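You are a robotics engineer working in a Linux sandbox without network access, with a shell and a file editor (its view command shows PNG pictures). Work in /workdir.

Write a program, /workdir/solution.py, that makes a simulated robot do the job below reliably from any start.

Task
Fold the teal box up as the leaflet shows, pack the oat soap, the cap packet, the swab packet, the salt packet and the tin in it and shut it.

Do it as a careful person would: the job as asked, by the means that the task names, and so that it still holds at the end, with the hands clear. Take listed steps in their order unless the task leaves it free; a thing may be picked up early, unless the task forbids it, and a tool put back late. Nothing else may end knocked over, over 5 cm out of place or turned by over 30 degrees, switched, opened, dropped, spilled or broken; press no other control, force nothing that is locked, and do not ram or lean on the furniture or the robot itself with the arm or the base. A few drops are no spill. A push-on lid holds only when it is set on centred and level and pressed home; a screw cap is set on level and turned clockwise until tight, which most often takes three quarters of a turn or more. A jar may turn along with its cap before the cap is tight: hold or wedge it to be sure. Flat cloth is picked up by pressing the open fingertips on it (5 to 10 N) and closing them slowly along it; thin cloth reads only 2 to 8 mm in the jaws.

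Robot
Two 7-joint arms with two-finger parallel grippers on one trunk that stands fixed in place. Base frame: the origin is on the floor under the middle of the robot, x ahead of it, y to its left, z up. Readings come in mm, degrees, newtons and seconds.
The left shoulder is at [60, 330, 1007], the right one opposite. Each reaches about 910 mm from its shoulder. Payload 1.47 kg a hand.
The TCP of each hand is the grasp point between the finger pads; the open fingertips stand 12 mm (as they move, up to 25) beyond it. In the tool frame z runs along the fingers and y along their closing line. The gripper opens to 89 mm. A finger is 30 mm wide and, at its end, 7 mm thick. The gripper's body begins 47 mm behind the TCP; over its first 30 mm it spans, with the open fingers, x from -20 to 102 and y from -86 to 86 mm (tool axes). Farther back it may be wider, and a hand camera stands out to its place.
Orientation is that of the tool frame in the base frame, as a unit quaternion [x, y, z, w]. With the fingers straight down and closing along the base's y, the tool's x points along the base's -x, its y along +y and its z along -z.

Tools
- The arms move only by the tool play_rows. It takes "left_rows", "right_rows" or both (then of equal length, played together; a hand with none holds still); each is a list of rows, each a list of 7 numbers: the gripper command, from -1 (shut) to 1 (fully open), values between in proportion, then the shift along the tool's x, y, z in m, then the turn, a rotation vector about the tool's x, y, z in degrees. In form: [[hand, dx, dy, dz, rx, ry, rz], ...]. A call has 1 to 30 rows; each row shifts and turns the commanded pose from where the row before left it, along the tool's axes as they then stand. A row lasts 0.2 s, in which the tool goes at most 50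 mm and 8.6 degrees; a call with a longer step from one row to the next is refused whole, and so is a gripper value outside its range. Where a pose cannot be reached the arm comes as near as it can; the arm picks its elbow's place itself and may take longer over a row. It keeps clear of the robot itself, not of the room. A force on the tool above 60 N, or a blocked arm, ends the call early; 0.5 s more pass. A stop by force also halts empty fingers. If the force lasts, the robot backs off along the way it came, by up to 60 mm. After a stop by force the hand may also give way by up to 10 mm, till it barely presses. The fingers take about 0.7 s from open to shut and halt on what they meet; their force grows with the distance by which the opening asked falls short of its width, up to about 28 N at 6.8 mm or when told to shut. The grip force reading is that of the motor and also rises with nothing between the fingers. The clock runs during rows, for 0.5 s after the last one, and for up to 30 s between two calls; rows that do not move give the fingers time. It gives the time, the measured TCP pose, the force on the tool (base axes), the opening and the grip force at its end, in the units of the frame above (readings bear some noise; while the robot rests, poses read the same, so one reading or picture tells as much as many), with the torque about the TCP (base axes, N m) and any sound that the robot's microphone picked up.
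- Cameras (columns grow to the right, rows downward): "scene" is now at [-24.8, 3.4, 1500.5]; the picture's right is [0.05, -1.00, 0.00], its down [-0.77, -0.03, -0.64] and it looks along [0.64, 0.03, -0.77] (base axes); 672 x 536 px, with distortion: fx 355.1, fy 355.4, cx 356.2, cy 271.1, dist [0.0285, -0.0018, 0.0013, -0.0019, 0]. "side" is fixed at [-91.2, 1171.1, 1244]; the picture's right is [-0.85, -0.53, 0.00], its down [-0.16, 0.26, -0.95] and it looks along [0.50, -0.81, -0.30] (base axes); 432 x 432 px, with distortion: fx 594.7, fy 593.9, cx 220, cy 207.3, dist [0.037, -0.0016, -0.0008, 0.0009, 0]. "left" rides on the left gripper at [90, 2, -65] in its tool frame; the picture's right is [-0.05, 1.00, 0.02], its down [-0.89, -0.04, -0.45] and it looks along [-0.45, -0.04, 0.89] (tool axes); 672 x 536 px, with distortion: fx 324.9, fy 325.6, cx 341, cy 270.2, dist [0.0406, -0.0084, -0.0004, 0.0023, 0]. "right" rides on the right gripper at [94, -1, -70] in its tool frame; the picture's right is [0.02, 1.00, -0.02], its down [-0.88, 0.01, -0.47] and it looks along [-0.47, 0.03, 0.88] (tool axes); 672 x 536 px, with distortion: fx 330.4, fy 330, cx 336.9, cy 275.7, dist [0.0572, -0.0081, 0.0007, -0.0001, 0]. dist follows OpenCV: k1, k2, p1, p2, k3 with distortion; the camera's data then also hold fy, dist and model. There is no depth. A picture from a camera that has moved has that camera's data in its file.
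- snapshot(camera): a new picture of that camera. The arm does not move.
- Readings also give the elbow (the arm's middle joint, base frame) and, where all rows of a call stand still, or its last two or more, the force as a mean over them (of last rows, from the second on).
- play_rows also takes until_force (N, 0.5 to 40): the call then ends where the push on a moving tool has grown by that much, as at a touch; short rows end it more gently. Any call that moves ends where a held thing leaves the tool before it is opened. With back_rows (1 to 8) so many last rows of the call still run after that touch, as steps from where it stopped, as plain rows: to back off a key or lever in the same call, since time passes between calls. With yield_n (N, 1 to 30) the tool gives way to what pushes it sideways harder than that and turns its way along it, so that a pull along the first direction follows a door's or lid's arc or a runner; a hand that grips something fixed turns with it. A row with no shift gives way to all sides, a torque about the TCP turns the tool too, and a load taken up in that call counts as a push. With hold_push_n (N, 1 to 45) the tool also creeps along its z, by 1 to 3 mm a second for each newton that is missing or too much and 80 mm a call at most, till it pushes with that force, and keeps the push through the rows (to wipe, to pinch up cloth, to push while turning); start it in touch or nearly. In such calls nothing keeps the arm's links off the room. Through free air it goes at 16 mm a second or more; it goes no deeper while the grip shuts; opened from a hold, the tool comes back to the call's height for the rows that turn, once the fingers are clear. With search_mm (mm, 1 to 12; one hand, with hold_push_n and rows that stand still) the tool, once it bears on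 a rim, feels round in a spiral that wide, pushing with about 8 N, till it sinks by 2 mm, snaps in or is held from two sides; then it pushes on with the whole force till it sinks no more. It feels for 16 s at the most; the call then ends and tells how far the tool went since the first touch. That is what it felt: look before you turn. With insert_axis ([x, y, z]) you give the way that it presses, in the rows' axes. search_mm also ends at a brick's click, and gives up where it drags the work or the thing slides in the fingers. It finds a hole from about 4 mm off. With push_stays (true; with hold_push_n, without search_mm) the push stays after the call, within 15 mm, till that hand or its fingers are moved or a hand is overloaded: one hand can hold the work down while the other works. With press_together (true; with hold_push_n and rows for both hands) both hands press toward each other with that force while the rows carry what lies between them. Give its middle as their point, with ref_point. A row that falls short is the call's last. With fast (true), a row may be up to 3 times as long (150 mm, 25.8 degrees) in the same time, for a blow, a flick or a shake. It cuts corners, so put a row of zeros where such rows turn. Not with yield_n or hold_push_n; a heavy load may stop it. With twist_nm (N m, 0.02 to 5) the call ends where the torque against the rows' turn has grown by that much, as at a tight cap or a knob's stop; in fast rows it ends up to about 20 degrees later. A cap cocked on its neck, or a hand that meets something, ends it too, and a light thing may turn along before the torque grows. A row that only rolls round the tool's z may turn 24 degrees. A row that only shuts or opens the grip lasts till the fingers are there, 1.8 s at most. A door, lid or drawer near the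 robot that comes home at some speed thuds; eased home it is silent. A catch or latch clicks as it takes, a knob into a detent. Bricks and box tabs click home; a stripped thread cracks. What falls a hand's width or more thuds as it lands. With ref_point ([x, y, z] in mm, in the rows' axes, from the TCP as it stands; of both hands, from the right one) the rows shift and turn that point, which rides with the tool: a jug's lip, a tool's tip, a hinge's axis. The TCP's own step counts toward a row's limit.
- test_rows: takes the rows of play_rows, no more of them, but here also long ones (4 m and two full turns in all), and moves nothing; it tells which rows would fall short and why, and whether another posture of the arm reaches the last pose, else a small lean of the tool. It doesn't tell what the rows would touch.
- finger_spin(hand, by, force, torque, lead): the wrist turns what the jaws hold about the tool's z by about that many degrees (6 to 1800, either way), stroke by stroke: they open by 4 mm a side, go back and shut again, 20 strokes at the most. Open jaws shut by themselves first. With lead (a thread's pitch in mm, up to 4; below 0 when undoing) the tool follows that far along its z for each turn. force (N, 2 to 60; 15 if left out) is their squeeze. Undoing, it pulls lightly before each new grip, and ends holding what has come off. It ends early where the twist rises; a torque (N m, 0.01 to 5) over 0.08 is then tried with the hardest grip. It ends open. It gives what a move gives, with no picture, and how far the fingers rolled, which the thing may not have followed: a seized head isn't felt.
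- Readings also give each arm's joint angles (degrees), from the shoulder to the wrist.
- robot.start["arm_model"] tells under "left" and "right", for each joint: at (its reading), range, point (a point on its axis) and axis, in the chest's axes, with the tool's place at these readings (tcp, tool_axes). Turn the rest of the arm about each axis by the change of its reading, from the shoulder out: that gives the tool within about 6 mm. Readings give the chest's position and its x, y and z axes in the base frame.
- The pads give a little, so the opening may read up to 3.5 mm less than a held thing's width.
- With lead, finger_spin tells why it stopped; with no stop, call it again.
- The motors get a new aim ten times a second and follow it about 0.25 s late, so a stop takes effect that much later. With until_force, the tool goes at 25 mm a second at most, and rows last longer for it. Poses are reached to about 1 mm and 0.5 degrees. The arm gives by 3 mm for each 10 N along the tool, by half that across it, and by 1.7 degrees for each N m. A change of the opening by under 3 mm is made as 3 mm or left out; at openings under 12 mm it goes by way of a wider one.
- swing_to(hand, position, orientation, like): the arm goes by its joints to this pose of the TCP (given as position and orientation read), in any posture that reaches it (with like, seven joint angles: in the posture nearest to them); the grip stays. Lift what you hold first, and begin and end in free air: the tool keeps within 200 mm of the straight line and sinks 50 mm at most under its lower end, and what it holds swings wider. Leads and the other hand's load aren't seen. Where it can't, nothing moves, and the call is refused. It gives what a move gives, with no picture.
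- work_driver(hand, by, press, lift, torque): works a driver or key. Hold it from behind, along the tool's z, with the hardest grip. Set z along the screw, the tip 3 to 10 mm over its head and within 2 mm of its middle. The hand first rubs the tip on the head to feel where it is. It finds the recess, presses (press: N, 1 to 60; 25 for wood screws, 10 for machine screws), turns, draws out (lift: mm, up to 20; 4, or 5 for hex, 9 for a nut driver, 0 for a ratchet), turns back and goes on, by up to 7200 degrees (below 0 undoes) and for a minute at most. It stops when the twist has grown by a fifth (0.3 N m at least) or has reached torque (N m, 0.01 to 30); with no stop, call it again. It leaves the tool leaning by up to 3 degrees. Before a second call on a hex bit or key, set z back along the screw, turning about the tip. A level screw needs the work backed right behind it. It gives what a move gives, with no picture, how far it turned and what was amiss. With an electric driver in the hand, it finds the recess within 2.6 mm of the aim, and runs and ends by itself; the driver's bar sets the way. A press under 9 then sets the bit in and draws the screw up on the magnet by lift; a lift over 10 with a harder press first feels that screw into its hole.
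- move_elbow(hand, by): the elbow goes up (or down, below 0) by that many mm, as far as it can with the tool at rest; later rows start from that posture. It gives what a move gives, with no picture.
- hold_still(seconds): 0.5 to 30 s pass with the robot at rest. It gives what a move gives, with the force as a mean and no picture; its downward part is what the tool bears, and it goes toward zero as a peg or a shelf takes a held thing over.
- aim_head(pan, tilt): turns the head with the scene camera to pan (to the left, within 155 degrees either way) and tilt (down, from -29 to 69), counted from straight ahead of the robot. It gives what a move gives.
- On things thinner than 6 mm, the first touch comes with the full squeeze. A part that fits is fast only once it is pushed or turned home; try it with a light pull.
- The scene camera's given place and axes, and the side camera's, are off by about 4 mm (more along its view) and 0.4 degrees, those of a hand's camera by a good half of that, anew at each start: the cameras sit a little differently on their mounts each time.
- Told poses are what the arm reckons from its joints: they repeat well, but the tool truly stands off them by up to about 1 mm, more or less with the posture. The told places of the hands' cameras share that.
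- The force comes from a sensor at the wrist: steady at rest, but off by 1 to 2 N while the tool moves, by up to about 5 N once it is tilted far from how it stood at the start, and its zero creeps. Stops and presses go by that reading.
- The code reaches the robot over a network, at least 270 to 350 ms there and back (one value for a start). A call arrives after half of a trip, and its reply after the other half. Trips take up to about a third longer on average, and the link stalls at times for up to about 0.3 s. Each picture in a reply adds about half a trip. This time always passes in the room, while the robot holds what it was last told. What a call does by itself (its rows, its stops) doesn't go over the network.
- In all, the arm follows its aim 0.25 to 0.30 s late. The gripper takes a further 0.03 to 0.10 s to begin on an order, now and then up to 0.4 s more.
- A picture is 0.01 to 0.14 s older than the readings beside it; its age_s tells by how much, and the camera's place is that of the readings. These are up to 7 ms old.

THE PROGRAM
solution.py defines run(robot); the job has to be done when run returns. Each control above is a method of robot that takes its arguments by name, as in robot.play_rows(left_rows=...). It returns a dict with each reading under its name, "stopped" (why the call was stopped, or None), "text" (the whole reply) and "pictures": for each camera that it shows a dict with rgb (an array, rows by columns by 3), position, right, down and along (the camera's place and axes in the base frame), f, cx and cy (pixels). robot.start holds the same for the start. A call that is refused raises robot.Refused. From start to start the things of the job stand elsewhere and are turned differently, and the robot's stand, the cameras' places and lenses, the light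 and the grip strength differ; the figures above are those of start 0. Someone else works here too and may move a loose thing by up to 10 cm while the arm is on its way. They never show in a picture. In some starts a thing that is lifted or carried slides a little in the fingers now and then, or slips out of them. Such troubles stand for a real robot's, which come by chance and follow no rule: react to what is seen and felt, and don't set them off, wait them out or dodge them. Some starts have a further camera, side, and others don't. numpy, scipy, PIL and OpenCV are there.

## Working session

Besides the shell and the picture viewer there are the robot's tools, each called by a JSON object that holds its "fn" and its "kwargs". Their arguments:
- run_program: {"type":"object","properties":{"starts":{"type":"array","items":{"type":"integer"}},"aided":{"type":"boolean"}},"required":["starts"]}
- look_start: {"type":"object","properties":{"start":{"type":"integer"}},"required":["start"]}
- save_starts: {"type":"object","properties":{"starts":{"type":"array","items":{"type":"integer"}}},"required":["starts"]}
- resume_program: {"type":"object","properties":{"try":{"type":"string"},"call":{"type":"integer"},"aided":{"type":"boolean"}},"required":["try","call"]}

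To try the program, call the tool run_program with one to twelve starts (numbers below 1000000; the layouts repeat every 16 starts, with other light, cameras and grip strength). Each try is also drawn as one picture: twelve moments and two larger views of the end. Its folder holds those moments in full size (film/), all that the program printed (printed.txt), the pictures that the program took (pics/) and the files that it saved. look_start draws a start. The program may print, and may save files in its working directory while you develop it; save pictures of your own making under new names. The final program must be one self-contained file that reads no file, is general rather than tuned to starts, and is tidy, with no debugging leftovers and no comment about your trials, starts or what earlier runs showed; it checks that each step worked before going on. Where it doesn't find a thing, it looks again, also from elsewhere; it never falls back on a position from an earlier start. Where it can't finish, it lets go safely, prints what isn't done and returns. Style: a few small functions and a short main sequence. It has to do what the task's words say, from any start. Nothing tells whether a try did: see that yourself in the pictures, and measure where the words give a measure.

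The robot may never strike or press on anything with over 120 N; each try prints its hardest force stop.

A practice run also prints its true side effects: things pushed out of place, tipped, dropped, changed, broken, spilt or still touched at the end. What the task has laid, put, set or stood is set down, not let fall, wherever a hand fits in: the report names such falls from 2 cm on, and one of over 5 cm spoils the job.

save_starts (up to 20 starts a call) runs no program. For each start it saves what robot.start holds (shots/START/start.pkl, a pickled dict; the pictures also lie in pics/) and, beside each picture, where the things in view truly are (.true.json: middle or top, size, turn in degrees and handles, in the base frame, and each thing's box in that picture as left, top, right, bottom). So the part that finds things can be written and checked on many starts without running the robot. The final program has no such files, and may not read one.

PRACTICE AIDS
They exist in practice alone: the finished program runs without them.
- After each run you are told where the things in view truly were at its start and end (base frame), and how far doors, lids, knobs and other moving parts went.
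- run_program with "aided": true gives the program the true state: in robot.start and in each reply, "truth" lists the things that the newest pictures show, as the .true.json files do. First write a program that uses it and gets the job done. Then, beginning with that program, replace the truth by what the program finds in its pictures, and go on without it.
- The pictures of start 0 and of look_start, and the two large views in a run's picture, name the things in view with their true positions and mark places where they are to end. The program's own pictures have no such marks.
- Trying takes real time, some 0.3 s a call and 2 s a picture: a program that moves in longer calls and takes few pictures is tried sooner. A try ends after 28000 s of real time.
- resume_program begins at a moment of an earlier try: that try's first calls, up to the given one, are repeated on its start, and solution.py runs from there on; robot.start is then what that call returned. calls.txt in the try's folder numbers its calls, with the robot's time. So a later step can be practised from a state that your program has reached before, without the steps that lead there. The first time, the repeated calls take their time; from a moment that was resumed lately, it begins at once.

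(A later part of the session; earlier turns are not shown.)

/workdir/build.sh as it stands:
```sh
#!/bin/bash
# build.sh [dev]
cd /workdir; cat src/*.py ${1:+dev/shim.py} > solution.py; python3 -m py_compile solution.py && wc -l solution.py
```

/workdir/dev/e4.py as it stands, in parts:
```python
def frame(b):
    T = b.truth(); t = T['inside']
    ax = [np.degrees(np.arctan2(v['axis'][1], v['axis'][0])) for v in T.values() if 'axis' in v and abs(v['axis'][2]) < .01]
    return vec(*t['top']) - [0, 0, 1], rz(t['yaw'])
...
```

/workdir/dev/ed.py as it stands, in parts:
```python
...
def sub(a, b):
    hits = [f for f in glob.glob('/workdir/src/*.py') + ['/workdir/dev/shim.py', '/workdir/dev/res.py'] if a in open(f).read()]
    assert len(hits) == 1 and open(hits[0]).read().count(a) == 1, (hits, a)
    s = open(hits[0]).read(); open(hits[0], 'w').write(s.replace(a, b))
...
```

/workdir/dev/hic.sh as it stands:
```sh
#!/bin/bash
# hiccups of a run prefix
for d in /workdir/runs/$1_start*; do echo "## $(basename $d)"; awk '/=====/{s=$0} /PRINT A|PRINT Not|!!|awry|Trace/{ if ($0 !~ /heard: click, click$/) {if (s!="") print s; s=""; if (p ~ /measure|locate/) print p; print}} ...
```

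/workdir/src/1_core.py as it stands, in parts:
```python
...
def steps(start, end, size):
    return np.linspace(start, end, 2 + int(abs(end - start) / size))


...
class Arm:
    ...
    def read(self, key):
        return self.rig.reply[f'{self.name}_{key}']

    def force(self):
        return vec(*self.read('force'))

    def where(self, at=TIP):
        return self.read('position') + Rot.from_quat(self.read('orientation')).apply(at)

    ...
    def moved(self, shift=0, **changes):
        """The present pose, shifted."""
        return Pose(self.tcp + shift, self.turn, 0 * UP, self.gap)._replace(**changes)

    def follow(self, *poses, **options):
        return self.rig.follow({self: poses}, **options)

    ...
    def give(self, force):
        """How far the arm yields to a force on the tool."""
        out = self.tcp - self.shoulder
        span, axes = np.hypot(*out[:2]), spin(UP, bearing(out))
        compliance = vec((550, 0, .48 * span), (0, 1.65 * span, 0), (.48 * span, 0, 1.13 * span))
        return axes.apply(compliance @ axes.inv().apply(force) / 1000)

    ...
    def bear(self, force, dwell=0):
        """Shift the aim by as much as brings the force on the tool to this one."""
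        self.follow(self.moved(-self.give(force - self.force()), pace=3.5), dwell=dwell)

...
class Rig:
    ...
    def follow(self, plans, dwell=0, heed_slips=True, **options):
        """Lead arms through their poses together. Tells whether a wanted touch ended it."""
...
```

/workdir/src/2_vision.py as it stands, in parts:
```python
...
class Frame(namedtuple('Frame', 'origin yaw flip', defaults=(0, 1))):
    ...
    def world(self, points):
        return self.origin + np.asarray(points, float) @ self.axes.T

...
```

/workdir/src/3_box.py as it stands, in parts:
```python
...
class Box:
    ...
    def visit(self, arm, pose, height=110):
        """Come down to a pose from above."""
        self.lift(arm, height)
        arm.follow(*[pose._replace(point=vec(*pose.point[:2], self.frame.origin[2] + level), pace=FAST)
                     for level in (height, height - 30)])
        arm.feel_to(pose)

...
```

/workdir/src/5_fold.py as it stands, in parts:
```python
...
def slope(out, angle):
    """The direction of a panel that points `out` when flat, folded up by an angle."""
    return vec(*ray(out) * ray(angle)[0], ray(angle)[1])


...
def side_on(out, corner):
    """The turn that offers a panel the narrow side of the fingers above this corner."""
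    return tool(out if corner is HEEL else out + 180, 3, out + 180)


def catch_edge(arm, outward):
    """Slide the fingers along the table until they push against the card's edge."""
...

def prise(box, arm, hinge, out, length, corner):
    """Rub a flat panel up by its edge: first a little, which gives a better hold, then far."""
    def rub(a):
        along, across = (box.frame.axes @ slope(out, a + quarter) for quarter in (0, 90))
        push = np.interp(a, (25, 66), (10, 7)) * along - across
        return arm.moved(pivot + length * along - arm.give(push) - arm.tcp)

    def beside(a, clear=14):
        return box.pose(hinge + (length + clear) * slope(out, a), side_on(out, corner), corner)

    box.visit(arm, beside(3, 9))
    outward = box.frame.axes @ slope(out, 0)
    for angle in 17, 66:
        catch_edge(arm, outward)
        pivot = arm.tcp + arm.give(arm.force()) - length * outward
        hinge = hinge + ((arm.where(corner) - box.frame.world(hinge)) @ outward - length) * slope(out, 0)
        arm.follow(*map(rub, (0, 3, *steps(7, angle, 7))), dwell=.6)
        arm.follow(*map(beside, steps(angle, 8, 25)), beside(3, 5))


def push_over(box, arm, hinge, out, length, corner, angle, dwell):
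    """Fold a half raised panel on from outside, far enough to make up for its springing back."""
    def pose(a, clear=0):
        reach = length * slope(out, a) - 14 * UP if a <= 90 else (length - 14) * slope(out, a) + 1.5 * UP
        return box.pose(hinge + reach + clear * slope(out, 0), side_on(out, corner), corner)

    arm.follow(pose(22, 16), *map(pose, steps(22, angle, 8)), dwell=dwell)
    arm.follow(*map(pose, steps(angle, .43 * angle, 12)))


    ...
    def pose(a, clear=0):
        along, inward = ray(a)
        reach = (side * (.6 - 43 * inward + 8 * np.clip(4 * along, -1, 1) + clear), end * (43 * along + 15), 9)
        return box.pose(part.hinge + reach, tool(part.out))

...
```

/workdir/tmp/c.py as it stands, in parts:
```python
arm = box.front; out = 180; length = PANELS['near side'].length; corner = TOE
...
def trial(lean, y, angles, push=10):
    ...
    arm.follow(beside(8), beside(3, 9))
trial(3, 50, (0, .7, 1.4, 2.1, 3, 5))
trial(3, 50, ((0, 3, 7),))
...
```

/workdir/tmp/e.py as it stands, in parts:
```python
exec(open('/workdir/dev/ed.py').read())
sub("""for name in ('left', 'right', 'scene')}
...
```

```bash
cd /workdir && cat $(ls -d runs/*_start432 | tail -1)/log.txt | sed 's/array//g; s/  */ /g' | cut -c1-220
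```

```text
[111 t236] --- trial 3 50 10
[119 t249] caught [-134.72, 46.58, -1.3] F [-6.5 0.8 2.4] lean [ 3.6 -0.1] hd 0.2 pin [52.1 58.3 -0.3] [ 2.2 -0.5 28.2] nS -0.0 True (([2.7, 0.7, 0.1]), -0.3)
[120 t250] 0 [-133.03, 46.33, -0.91] F [-7.8 -0.5 0. ] lean [3.7 0.1] hd 0.2 pin [53.5 58.6 -0.3] [ 3.9 -0.7 27.6] nS 0.3 True (([4. , 1.1, 0.1]), 0.7)
[121 t252] 0.7 [-132.94, 46.18, 0.32] F [-7.2 0.5 0. ] lean [3.6 0.1] hd 0.2 pin [53.7 58.7 -0.3] [ 4.3 -0.8 27.4] nS 1.8 True (([5.4, 1.5, 0.1]), 0.7)
[122 t254] 1.4 [-132.76, 46.09, 0.42] F [-7. 0.5 0. ] lean [3.6 0.1] hd 0.2 pin [53.9 58.8 -0.3] [ 4.5 -0.7 27.2] nS 1.8 True (([5.4, 1.5, 0.1]), 0.7)
[123 t255] 2.1 [-132.71, 46.1, 1.14] F [-6.1 -0. -0.1] lean [3.4 0.1] hd 0.3 pin [53.9 58.9 -0.3] [ 4.4 -0.7 27.3] nS 2.5 True (([5.4, 1.5, 0.1]), 0.7)
[124 t257] 3 [-132.58, 46.37, 2.04] F [-5.9 0.1 -0.2] lean [3.4 0.1] hd 0.3 pin [54. 58.8 -0.3] [ 4.6 -0.7 27.3] nS 3.6 True (([5.4, 1.5, 0.1]), 0.7)
[125 t258] 5 [-132.36, 46.14, 3.74] F [-5.8 -0.1 -0.4] lean [3.4 0.1] hd 0.3 pin [54.1 58.9 -0.3] [ 4.6 -0.6 27.4] nS 5.4 True (([5.4, 1.5, 0.1]), 0.7)
[126 t260] --- trial 3 50 10
[134 t272] caught [-133.74, 46.27, -1.36] F [-9.2 -0.4 4. ] lean [3.4 0.1] hd 0.2 pin [52.9 59.3 -0. ] [ 3.6 0.3 27.9] nS 0.4 True (([4.5, 2. , 0.1]), 0.7)
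[135 t274] (0, 3, 7) [-132.6, 46.18, 4.36] F [-8.2 -0.5 -0.1] lean [3.8 0.1] hd 0.3 pin [53.4 59.3 -0. ] [ 4.3 0. 27.5] nS 6.5 True (([5.4, 1.5, 0.1]), 0.7)
[136 t276] --- trial 1 50 10
[144 t287] caught [-133.47, 45.96, -1.28] F [-7.2 0.1 3.7] lean [ 1.5 -0.2] hd 0.3 pin [53. 59.4 -0. ] [ 3.4 0.5 28. ] nS 0.1 True (([4.5, 2. , 0.1]), 0.7)
[145 t288] 0 [-132.88, 45.85, -1.17] F [-8.3 -0.4 0.3] lean [ 1.9 -0.1] hd 0.3 pin [53.7 59.5 -0. ] [ 4.3 0.3 27.7] nS 0.2 True (([5.4, 1.5, 0.1]), 0.7)
[146 t290] 0.7 [-132.31, 45.21, -1.17] F [-8.1 0.2 0.1] lean [ 1.9 -0.1] hd 0.3 pin [54.1 59.5 -0.1] [ 4.8 0.2 27.2] nS 0.4 True (([6.3, 1.1, 0.1]), 0.7)
[147 t291] 1.4 [-132.08, 45.21, -0.97] F [-8. -0.6 0. ] lean [ 1.9 -0.1] hd 0.3 pin [54.3 59.5 -0.1] [ 5.1 0.4 27.2] nS 0.6 True (([6.3, 1.1, 0.1]), 0.7)
[148 t293] 2.1 [-132.08, 45.21, 0.23] F [-8. -0.7 0.1] lean [ 1.9 -0.1] hd 0.3 pin [54.4 59.6 -0.1] [ 5.3 0.4 27.2] nS 1.8 True (([6.7, 1.9, 0.1]), 0.7)
[149 t294] 3 [-131.72, 45.37, 1.75] F [-7.3 0.3 0.1] lean [ 1.8 -0.1] hd 0.3 pin [54.5 59.6 -0.1] [ 5.3 0.3 27.3] nS 3.4 True (([6.7, 1.9, 0.1]), 0.7)
[150 t296] 5 [-131.36, 45.19, 3.05] F [-7.3 0.3 -0.2] lean [ 1.8 -0.1] hd 0.3 pin [54.6 59.7 -0.1] [ 5.4 0.2 27. ] nS 4.9 True (([6.7, 1.9, 0.1]), 0.7)
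[151 t298] --- trial 1 50 10
[160 t310] caught [-132.38, 46.38, -1.27] F [-11.1 -0.9 7.3] lean [1.4 0.1] hd 0.3 pin [54. 59.8 -0.2] [ 4.7 0.6 26.9] nS 0.2 True (([5.4, 1.5, 0.1]), 0.7)
[161 t312] (0, 3, 7) [-131.77, 45.58, 5.37] F [-7.2 0.5 -0.1] lean [1.7 0.1] hd 0.3 pin [54.3 59.7 -0.2] [ 4.9 0.8 27. ] nS 7.5 True (([6.7, 1.9, 0.1]), 1.7)
[163 t314] END 
```

```bash
cd /workdir && python3 - <<'EOF'
s=open('tmp/c.py').read()
s=s[:s.index('trial(3, 50, (0, .7')]
s+='''trial(3, 50, ((0, 3, 7), 9.5, 12, 14.5, 17))
trial(3, 50, ((0, 3, 7, 12, 17),))
trial(3, 50, ((0, 3, 7), 13.5, 20, 26.5, 33, 40, 47, 54, 60, 66))
'''
open('tmp/c.py','w').write(s)
EOF
python3 dev/res.py 098_start432 110 tmp/c.py
```

```text
1512 solution.py
```

{"fn": "resume_program", "kwargs": {"try": "098_start432", "call": 110, "aided": true}}

```text
start 432: the program ran to its end; ended at 304 s after 44 calls; force stops 0; side effects: guest box is still touched; picture: runs/100_start432/film.png
truly, at the start (base frame, mm): teal box middle [584.0, 24.0, 744.0], turned 27.0 degrees; oat soap middle [700.0, 462.0, 752.0], turned 68.0 degrees; teal box inside top [583.0, 25.0, 745.0], turned 27.0 degrees; cap packet middle [617.0, -381.0, 752.0], turned -132.0 degrees; swab packet middle [457.0, 432.0, 752.0], turned 65.0 degrees; salt packet middle [766.0, -243.0, 753.0], turned 56.0 degrees; tin middle [596.0, -233.0, 752.0], turned 86.0 degrees; teal box left lid wing middle [389.0, 181.0, 744.0], turned to 0.0 degrees (shut 90.0, open 0.0); teal box lid middle [481.0, 224.0, 744.0], turned to 0.0 degrees (shut 90.0, open 0.0); teal box left back ear middle [434.0, 75.0, 744.0], turned to 0.0 degrees (shut 90.0, open 0.0); teal box lid flap middle [432.0, 319.0, 744.0], turned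 to 0.0 degrees (shut 90.0, open 0.0); teal box back wall middle [531.0, 126.0, 744.0], turned to -0.0 degrees (shut 90.0, open 0.0); teal box right lid wing middle [569.0, 274.0, 744.0], turned to 0.0 degrees (shut 90.0, open 0.0); teal box right back ear middle [630.0, 176.0, 744.0], turned to 0.0 degrees (shut 90.0, open 0.0); teal box left side middle [485.0, -26.0, 744.0], turned to -0.0 degrees (shut 90.0, open 0.0); teal box right side middle [682.0, 75.0, 744.0], turned to -0.0 degrees (shut 90.0, open 0.0)
truly, at the end (base frame, mm): teal box middle [588.0, 27.0, 744.0], turned 29.0 degrees; oat soap middle [700.0, 462.0, 752.0], turned 68.0 degrees; teal box inside top [587.0, 29.0, 745.0], turned 29.0 degrees; cap packet middle [585.0, -447.0, 752.0], turned -132.0 degrees; swab packet middle [451.0, 453.0, 752.0], turned 66.0 degrees; salt packet middle [766.0, -243.0, 753.0], turned 56.0 degrees; tin middle [455.0, -447.0, 752.0], turned 85.0 degrees; teal box left side middle [490.0, -25.0, 744.0], turned to 0.0 degrees (shut 90.0, open 0.0); teal box back wall middle [533.0, 128.0, 744.0], turned to 0.0 degrees (shut 90.0, open 0.0); teal box left back ear middle [436.0, 74.0, 744.0], turned to 0.0 degrees (shut 90.0, open 0.0); teal box right back ear middle [630.0, 180.0, 744.0], turned to 0.0 degrees (shut 90.0, open 0.0); teal box right side middle [685.0, 80.0, 744.0], turned to 0.0 degrees (shut 90.0, open 0.0); teal box left front ear middle [545.0, -125.0, 744.0], turned to -0.0 degrees (shut 90.0, open 0.0); teal box lid middle [480.0, 225.0, 744.0], turned to -0.0 degrees (shut 90.0, open 0.0); teal box front wall middle [642.0, -73.0, 744.0], turned to 0.0 degrees (shut 90.0, open 0.0); teal box right lid wing middle [567.0, 277.0, 744.0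], turned to 0.0 degrees (shut 90.0, open 0.0)
truly, parts that move: teal box left lid wing turns from 90 (shut) to 0 (open) degrees: 0 at the start, 0 to 0 on the way, 0 at the end; teal box lid turns from 90 (shut) to 0 (open) degrees: 0 at the start, 0 to 0 on the way, -0 at the end; teal box left back ear turns from 90 (shut) to 0 (open) degrees: 0 at the start, 0 to 0 on the way, 0 at the end; teal box lid flap turns from 90 (shut) to 0 (open) degrees: 0 at the start, 0 to 0 on the way, 0 at the end; teal box back wall turns from 90 (shut) to 0 (open) degrees: -0 at the start, -0 to -0 on the way, 0 at the end; teal box right lid wing turns from 90 (shut) to 0 (open) degrees: 0 at the start, 0 to 0 on the way, 0 at the end; teal box right back ear turns from 90 (shut) to 0 (open) degrees: 0 at the start, 0 to 0 on the way, 0 at the end; teal box left side turns from 90 (shut) to 0 (open) degrees: -0 at the start, -0 to 12.6 on the way, 0 at the end
```

```bash
cd /workdir && cat $(ls -d runs/*_start432 | tail -1)/log.txt | sed 's/array//g; s/  */ /g' | cut -c1-220
```

```text
[111 t236] --- trial 3 50 10
[118 t248] caught [-134.59, 46.37, -1.26] F [-7.4 -0.3 3.1] lean [3.4 0.1] hd 0.2 pin [52.2 58.3 -0.1] [ 2.6 -0.9 28. ] nS 0.0 True (([2.7, 0.7, 0.1]), 0.7)
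[119 t250] (0, 3, 7) [-133.3, 45.89, 5.52] F [-6.2 0. -0.5] lean [3.6 0.1] hd 0.1 pin [53.3 58.5 -0.3] [ 3.3 -0.9 27.5] nS 7.4 True (([4. , 1.1, 0.1]), 0.7)
[120 t251] 9.5 [-132.77, 45.71, 7.39] F [-6.3 0.4 -0.5] lean [3.7 0.1] hd 0.1 pin [53.4 58.6 -0.3] [ 3.6 -1.1 27.5] nS 9.4 True (([4. , 1.1, 0.1]), 0.7)
[121 t253] 12 [-132.47, 45.62, 8.98] F [-6.5 0.3 -0.6] lean [3.7 0.2] hd 0.1 pin [53.5 58.6 -0.3] [ 3.8 -0.9 27.4] nS 11.2 True (([4. , 1.1, 0.1]), 0.7)
[122 t254] 14.5 [-126.97, 45.11, 14.38] F [-0.1 -0. 0.2] lean [2.9 0.1] hd 0.1 pin [53.5 58.7 -0.3] [ 3.4 -0.8 27.7] nS 0.0 True (([4. , 1.1, 0.1]), 0.7)
[123 t256] 17 [-126.83, 45.38, 16.48] F [0. 0.1 0.4] lean [2.9 0.1] hd 0.1 pin [53.3 58.7 -0.3] [ 3.4 -0.5 27.6] nS 0.0 True (([4. , 1.1, 0.1]), 0.7)
[124 t257] --- trial 3 50 10
[132 t269] caught [-133.91, 46.81, -1.26] F [-8.6 0.1 4.6] lean [3.4 0.1] hd 0.2 pin [52.9 58.7 -0.2] [ 3.2 -0.2 27.7] nS -0.0 True (([4. , 1.1, 0.1]), 0.7)
[133 t272] (0, 3, 7, 12, 17) [-125.83, 46.44, 16.58] F [ 0. -0.1 0.2] lean [2.9 0.1] hd 0.1 pin [53.7 59. -0.2] [ 3.7 -0. 27.5] nS 0.2 True (([5.4, 1.5, 0.1]), 0.7)
[134 t274] --- trial 3 50 10
[142 t285] caught [-133.71, 45.46, -1.26] F [-8.8 -1.1 4.7] lean [3.4 0.1] hd 0.2 pin [53. 59.1 -0.2] [ 3.1 0.4 28. ] nS 0.1 True (([4. , 1.1, 0.1]), 0.7)
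[143 t287] (0, 3, 7) [-132.3, 44.88, 4.88] F [-7.1 0.1 -0.2] lean [3.7 0.2] hd 0.2 pin [53.9 59.3 -0.1] [ 4.9 -0.8 27.2] nS 6.7 True (([5.4, 1.5, 0.1]), 0.7)
[144 t288] 13.5 [-131.04, 44.86, 10.42] F [-6.6 0.6 -0.5] lean [3.6 0.1] hd 0.2 pin [54.1 59.4 -0.1] [ 5.1 -0.7 27.3] nS 12.6 True (([6.3, 1.1, 0.1]), 0.7)
[145 t290] 20 [-125.06, 44.24, 17.78] F [ 0.1 -0.2 0.6] lean [2.9 0.1] hd 0.1 pin [53.9 59.3 -0.1] [ 4.5 -0.4 27.6] nS 0.0 True (([5.4, 1.5, 0.1]), 1.7)
[146 t292] 26.5 [-122.91, 44.48, 22.98] F [ 0.2 -0.1 0.2] lean [2.9 0.1] hd 0.1 pin [53.7 59.5 -0.1] [ 4.2 -0. 27.7] nS 0.0 True (([5.4, 1.5, 0.1]), 1.7)
[147 t293] 33 [-120.94, 44.36, 27.28] F [ 0.1 -0. 0.2] lean [2.9 0.1] hd 0.1 pin [53.5 59.4 -0.1] [ 3.8 0.3 27.8] nS 0.0 True (([5.4, 1.5, 0.1]), 1.7)
[148 t294] 40 [-117.08, 44.57, 31.91] F [ 0. -0.4 0. ] lean [2.7 0. ] hd 0.1 pin [53.2 59.4 -0.1] [ 3.8 0.3 27.9] nS 0.0 True (([5.4, 1.5, 0.1]), 1.7)
[149 t296] 47 [-113.65, 44.63, 36.05] F [ 0.1 -0.4 0.1] lean [3. 0.1] hd 0.1 pin [53.1 59.4 -0.1] [ 3.7 0.4 28.1] nS 0.0 True (([5.4, 1.5, 0.1]), 1.7)
[150 t298] 54 [-109.67, 44.49, 39.25] F [-0.1 -0.2 0.3] lean [3. 0.1] hd 0.1 pin [53. 59.4 -0.1] [ 3.4 0.4 28. ] nS 0.0 True (([5.4, 1.5, 0.1]), 1.7)
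[151 t299] 60 [-105.34, 44.39, 41.75] F [-0.3 -0.3 0.3] lean [3. 0.1] hd 0.1 pin [52.8 59.5 -0.1] [ 3.3 0.7 28.1] nS 0.0 True (([5.4, 1.5, 0.1]), 1.7)
[152 t301] 66 [-101.04, 44.86, 43.45] F [ 0.1 -0.3 0.2] lean [3. 0.1] hd 0.1 pin [52.8 59.5 -0.1] [ 3.1 0.6 28.1] nS 0.0 True (([5.4, 1.5, 0.1]), 1.7)
[154 t303] END 
```

```bash
cd /workdir && cat dev/ed.py; python3 - <<'EOF'
exec(open('/workdir/dev/ed.py').read())
s=open('src/5_fold.py').read()
a=s.index('def prise('); b=s.index('def push_over(')
s=s[:a]+'''def prise(box, arm, hinge, out, length, corner):
    """Rub a flat panel up by its edge: first a little, which gives a better hold, then far."""
    def along(a):
        return box.frame.axes @ slope(out, a)

    def rub(*angles):
        pivot = arm.give(arm.force()) - length * along(angles[0])
        pushes = {a: np.interp(a, (25, 66), (10.5, 7)) * along(a) - along(a + 90) for a in angles}
        arm.follow(*[arm.moved(pivot + length * along(a) - arm.give(pushes[a])) for a in angles], dwell=.6)

    def beside(a, clear=14):
        return box.pose(hinge + (length + clear) * slope(out, a), side_on(out, corner), corner)

    box.visit(arm, beside(3, 9))
    for angle in 17, 66:
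        catch_edge(arm, along(0))
        hinge = hinge + ((arm.where(corner) - box.frame.world(hinge)) @ along(0) - length) * slope(out, 0)
        rub(0, 3, 5)
        for _ in range(5):
            if 2 < arm.force() @ along(0) < 9:    # on a slippery table the card gives way
                rub(5)
        rub(5, *steps(9, angle, 7))
        arm.follow(*map(beside, steps(angle, 8, 25)), beside(3, 5))


'''+s[b:]
open('src/5_fold.py','w').write(s)
EOF
echo "go_on('fold_up near side')" > tmp/c.py; python3 dev/res.py 098_start432 102 tmp/c.py
```

```text
import glob
def sub(a, b):
    hits = [f for f in glob.glob('/workdir/src/*.py') + ['/workdir/dev/shim.py', '/workdir/dev/res.py'] if a in open(f).read()]
    assert len(hits) == 1 and open(hits[0]).read().count(a) == 1, (hits, a)
    s = open(hits[0]).read(); open(hits[0], 'w').write(s.replace(a, b))
def cut(a, z, b):
    f, = [f for f in glob.glob('/workdir/src/*.py') if a in open(f).read()]
    s = open(f).read(); i = s.index(a); j = s.index(z, i); open(f, 'w').write(s[:i] + b + s[j:])
1517 solution.py
```

{"fn": "resume_program", "kwargs": {"try": "098_start432", "call": 102, "aided": true}}

```text
start 432: the program ran to its end; ended at 1564 s after 648 calls; force stops 0; side effects: none; picture: runs/101_start432/film.png
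truly, at the start (base frame, mm): teal box middle [584.0, 24.0, 744.0], turned 27.0 degrees; oat soap middle [700.0, 462.0, 752.0], turned 68.0 degrees; teal box inside top [583.0, 25.0, 745.0], turned 27.0 degrees; cap packet middle [617.0, -381.0, 752.0], turned -132.0 degrees; swab packet middle [457.0, 432.0, 752.0], turned 65.0 degrees; salt packet middle [766.0, -243.0, 753.0], turned 56.0 degrees; tin middle [596.0, -233.0, 752.0], turned 86.0 degrees; teal box left lid wing middle [389.0, 181.0, 744.0], turned to 0.0 degrees (shut 90.0, open 0.0); teal box lid middle [481.0, 224.0, 744.0], turned to 0.0 degrees (shut 90.0, open 0.0); teal box left back ear middle [434.0, 75.0, 744.0], turned to 0.0 degrees (shut 90.0, open 0.0); teal box lid flap middle [432.0, 319.0, 744.0], turned to 0.0 degrees (shut 90.0, open 0.0); teal box back wall middle [531.0, 126.0, 744.0], turned to -0.0 degrees (shut 90.0, open 0.0); teal box right lid wing middle [569.0, 274.0, 744.0], turned to 0.0 degrees (shut 90.0, open 0.0); teal box right back ear middle [630.0, 176.0, 744.0], turned to 0.0 degrees (shut 90.0, open 0.0); teal box left side middle [485.0, -26.0, 744.0], turned to -0.0 degrees (shut 90.0, open 0.0); teal box right side middle [682.0, 75.0, 744.0], turned to -0.0 degrees (shut 90.0, open 0.0)
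truly, at the end (base frame, mm): teal box middle [446.0, -116.0, 744.0], turned -2.0 degrees; oat soap middle [398.0, -138.0, 754.0], turned 88.0 degrees; teal box inside top [446.0, -114.0, 745.0], turned -2.0 degrees; cap packet middle [413.0, -69.0, 754.0], turned 179.0 degrees; swab packet middle [486.0, -143.0, 754.0], turned -92.0 degrees; salt packet middle [445.0, -141.0, 755.0], turned 88.0 degrees; tin middle [482.0, -71.0, 754.0], turned 63.0 degrees; teal box wall top middle [444.0, -201.0, 798.0], turned to 88.0 degrees (shut 90.0, open 0.0); teal box lid flap middle [444.0, -194.0, 775.0], turned to 87.8 degrees (shut 90.0, open 0.0); teal box front wall middle [444.0, -203.0, 771.0], turned to 89.5 degrees (shut 90.0, open 0.0); teal box inner wall middle [444.0, -198.0, 771.0], turned to 91.2 degrees (shut 90.0, open 0.0); teal box right front ear middle [498.0, -202.0, 770.0], turned to 89.6 degrees (shut 90.0, open 0.0); teal box left front ear middle [390.0, -199.0, 770.0], turned to 89.6 degrees (shut 90.0, open 0.0); teal box lid middle [446.0, -110.0, 798.0], turned to 92.0 degrees (shut 90.0, open 0.0); teal box right lid wing middle [524.0, -116.0, 777.0], turned to 94.8 degrees (shut 90.0, open 0.0); teal box left lid wing middle [368.0, -111.0, 777.0], turned to 94.6 degrees (shut 90.0, open 0.0)
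truly, parts that move: teal box left lid wing turns from 90 (shut) to 0 (open) degrees: 0 at the start, 0 to 161.4 on the way, 94.6 at the end; teal box lid turns from 90 (shut) to 0 (open) degrees: 0 at the start, -1.5 to 92 on the way, 92 at the end; teal box left back ear turns from 90 (shut) to 0 (open) degrees: 0 at the start, -41.2 to 158.8 on the way, 89.7 at the end; teal box lid flap turns from 90 (shut) to 0 (open) degrees: 0 at the start, 0 to 103.7 on the way, 87.8 at the end; teal box back wall turns from 90 (shut) to 0 (open) degrees: -0 at the start, -0.2 to 90.5 on the way, 87.8 at the end; teal box right lid wing turns from 90 (shut) to 0 (open) degrees: 0 at the start, 0 to 161.8 on the way, 94.8 at the end; teal box right back ear turns from 90 (shut) to 0 (open) degrees: 0 at the start, -42.7 to 154.7 on the way, 89.5 at the end; teal box left side turns from 90 (shut) to 0 (open) degrees: -0 at the start, -0 to 153.1 on the way, 90.5 at the end
A step went wrong: stopped in row 10 (right hand): the held thing left the tool; the commanded pose is now the measured one.
```

```bash
cd /workdir && d=$(ls -d runs/*_start432 | tail -1); dev/hic.sh $(basename $d | cut -c1-3); grep -E "=====.*(fold_up|wedge)|prise/rub" $d/detail.txt | sed 's/ g0 q\[[^]]*\]//; s/(array//' | cut -c1-170
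```

```text
## 101_start432
[577] ===== pack salt packet
[581] grasp awry 54 5 room 30 [ 0.   0.  15.5] 76
[602]   !! ['move_thing', 'carry'] stopped in row 10 (right hand): the held thing left the tool
[602]   !! ['move_thing', 'carry'] stopped in row 10 (right hand): the held thing left the tool
[605] PRINT stopped in row 10 (right hand): the held thing left the tool. | fS=90 fFE=90 fBE=88 FW=90 WT=88 IW=91 nS=90 nFE=90 nBE=91 ['pack', 'move_thing', 'move_thing', 'carry', 'follow', 'follow']
[103 t219] ===== fold_up near side
119 t250 prise/rub R [-148.4 47.7 3.7] F[-7.6 -0. -0.2] nS=4 ([3.8, 0.7, 0.1]), 0.7, 0)
120 t252 prise/rub R [-147.5 47.7 4.5] F[-8.2 0.4 0. ] nS=5 ([5.1, 1.2, 0.1]), 0.7, 0)
121 t254 prise/rub R [-146.8 47.7 4.8] F[-9.2 -0.1 0.3] nS=5 ([6. , 0.7, 0.1]), 0.7, 0)
122 t256 prise/rub R [-144. 47.8 15.7] F[-9. -0.6 0.2] nS=17 ([6.5, 1.6, 0.1]), 0.7, 0)
130 t268 prise/rub R [-146.8 48.2 4.7] F[-8.4 0.3 0.2] nS=8 ([6.5, 1.6, 0.1]), 0.7, 0)
131 t270 prise/rub R [-146.3 48.1 4.8] F[-9.9 -0.7 0.5] nS=8 ([6.5, 1.6, 0.1]), 0.7, 0)
132 t273 prise/rub R [-113.7 48.2 47.9] F[-2.4 0.6 1.3] nS=68 ([6.5, 1.6, 0.1]), 0.7, 0)
[168 t349] ===== fold_up far side
185 t386 prise/rub R [150.8 52.1 3.4] F[ 8.9 -0.4 -0.2] fS=4 nS=89 nFE=-20 nBE=-20 ([-1. ,  1.5,  0.1]), 0.1, 0)
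186 t388 prise/rub R [150.5 52. 3.4] F[ 9.2 -0.4 -0.2] fS=4 nS=89 nFE=-20 nBE=-20 ([-2. ,  1.4,  0.1]), 0.1, 0)
187 t390 prise/rub R [147.4 51.5 12.8] F[10.1 -0.2 -0.2] fS=14 nS=89 nFE=-20 nBE=-20 ([-3. ,  0.4,  0.1]), 0.1, 0)
193 t400 prise/rub R [149. 52.5 3.3] F[10. -0.6 -0.2] fS=4 nS=89 nFE=-20 nBE=-20 ([-3. ,  0.4,  0.1]), 0.1, 0)
194 t404 prise/rub R [118.9 51.9 48.3] F[6. 0.2 6.5] fS=64 nS=89 nFE=-20 nBE=-20 ([-4. ,  0.4,  0.1]), 0.1, 0)
[267 t578] ===== wedge_up inner wall
285 t611 prise/rub R [ -0.8 -211.5 2.8] F[ 0.3 -7.7 -0.1] fS=90 fFE=91 fBE=88 nS=90 nBE=92 ([0.6, 2.7, 0.1]), -0.1, 0)
286 t613 prise/rub R [ -0.8 -210.5 3.4] F[ 0.6 -10.3 0. ] fS=90 fFE=91 fBE=88 nS=90 nBE=92 ([0.6, 3.7, 0.1]), -0.1, 0)
287 t615 prise/rub R [ -0.4 -208.2 13.7] F[ 0. -10.6 1.1] fS=90 fFE=91 fBE=88 WT=7 IW=8 nS=90 nBE=92 ([0.5, 4.7, 0.1]), -0.1, 0)
294 t625 prise/rub R [ -0.8 -210.3 3.4] F[ 0.9 -10.1 0.2] fS=90 fFE=91 fBE=88 WT=2 IW=2 nS=90 nBE=92 ([1.6, 3.8, 0.1]), -0.1, 0)
295 t629 prise/rub R [ -1.4 -179.6 43.9] F[ 0.3 -1.9 0.3] fS=90 fBE=88 FW=5 WT=11 IW=50 nS=90 nFE=93 nBE=92 ([1.5, 4.8, 0.1]), -0.1, 0)
[330 t719] ===== fold_up far wing
351 t761 prise/rub L [138.6 242.5 1.7] F[ 8.7 1.5 -0.9] fS=90 fBE=88 fW=3 nS=90 nBE=92 ([-0.9,  0.2,  0.1]), 0.0, 0)
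352 t763 prise/rub L [138.1 243. 1.3] F[ 8.8 0.5 -0.4] fS=90 fBE=88 fW=2 nS=90 nBE=92 ([-0.9,  1.2,  0.1]), 1.0, 0)
353 t765 prise/rub L [137.6 243.7 0.3] F[10.2 0.9 -0.4] fS=90 fBE=88 nS=90 nBE=92 ([-0.9,  1.2,  0.1]), 1.0, 0)
354 t767 prise/rub L [135.9 245.2 8.4] F[10.8 1.1 -0.9] fS=90 fBE=88 fW=11 nS=90 nBE=92 ([0. , 2.2, 0.1]), 1.0, 0)
363 t780 prise/rub L [136.6 242. 2.7] F[10.6 1.1 -1.1] fS=90 fBE=88 fW=4 nS=90 nBE=92 ([1. , 2.3, 0.1]), 1.0, 0)
364 t783 prise/rub L [110.5 242.6 41.6] F[6.1 0.9 6.7] fS=90 fBE=88 fW=64 nS=90 nBE=92 ([1. , 2.3, 0.1]), 2.0, 0)
[374 t807] ===== fold_up near wing
395 t848 prise/rub L [-138.5 243.4 0.7] F[-8.7 0.2 -1.2] fS=90 fBE=88 fW=95 nS=90 nBE=91 nW=5 ([1.5, 1.3, 0.1]), -0.5, 0)
396 t850 prise/rub L [-138.2 243.6 0.5] F[-9.1 0.3 -0.8] fS=90 fBE=88 fW=95 nS=90 nBE=91 nW=5 ([1.5, 1.3, 0.1]), -0.5, 0)
397 t852 prise/rub L [-136.2 244. 8.7] F[-9.1 0.1 -1.1] fS=90 fBE=88 fW=95 nS=90 nBE=91 nW=15 ([1.5, 1.3, 0.1]), -0.5, 0)
405 t864 prise/rub L [-137.9 242.3 -0.9] F[-9.3 0.3 -1. ] fS=90 fBE=88 fW=95 nS=90 nBE=91 nW=4 ([0.5, 1.2, 0.1]), -0.5, 0)
406 t868 prise/rub L [-109. 242.8 35.6] F[-2.5 0.5 -1. ] fS=90 fBE=88 fW=95 nS=90 nBE=91 nW=68 ([0.5, 1.2, 0.1]), -1.5, 0)
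[416 t890] ===== fold_up flap
434 t925 prise/rub L [ -1.4 367.8 2.9] F[ 0.8 8.5 -0.7] fS=90 fBE=88 fW=95 FL=5 nS=90 nBE=91 nW=95 ([ 1.6, -0. ,  0.1]), 0.6, 0)
435 t926 prise/rub L [ -1.4 367.5 2.7] F[ 0.4 9.8 -0.6] fS=90 fBE=88 fW=95 FL=4 nS=90 nBE=91 nW=95 ([ 1.7, -1. ,  0.1]), 0.6, 0)
436 t929 prise/rub L [ -1.5 365.5 11.2] F[ 0.1 10.7 -0.2] fS=90 fBE=88 fW=95 FL=15 nS=90 nBE=91 nW=95 ([ 1.7, -1. ,  0.1]), 0.6, 0)
443 t939 prise/rub L [ -0.8 366.5 2.8] F[ 1.6 11.3 -0.4] fS=90 fBE=88 fW=95 FL=4 nS=90 nBE=91 nW=95 ([ 2.7, -2. ,  0.1]), 0.6, 0)
444 t943 prise/rub L [ -1.9 338.1 37.9] F[-0.6 2.2 -0.6] fS=90 fBE=88 fW=95 FL=69 nS=90 nBE=91 nW=95 ([ 2.7, -2. ,  0.1]), 0.6, 0)
```

```bash
cd /workdir && python3 - <<'EOF'
exec(open('/workdir/dev/ed.py').read())
sub('''            if 2 < arm.force() @ along(0) < 9:    # on a slippery table the card gives way
                rub(5)
''','''            if 1.5 < (lack := 10.5 - arm.force() @ along(0)) < 8:    # on a slippery table the card gives way
                arm.bear(arm.force() + lack * along(0), .4)
''')
EOF
./build.sh dev
```

```text
1517 solution.py
```

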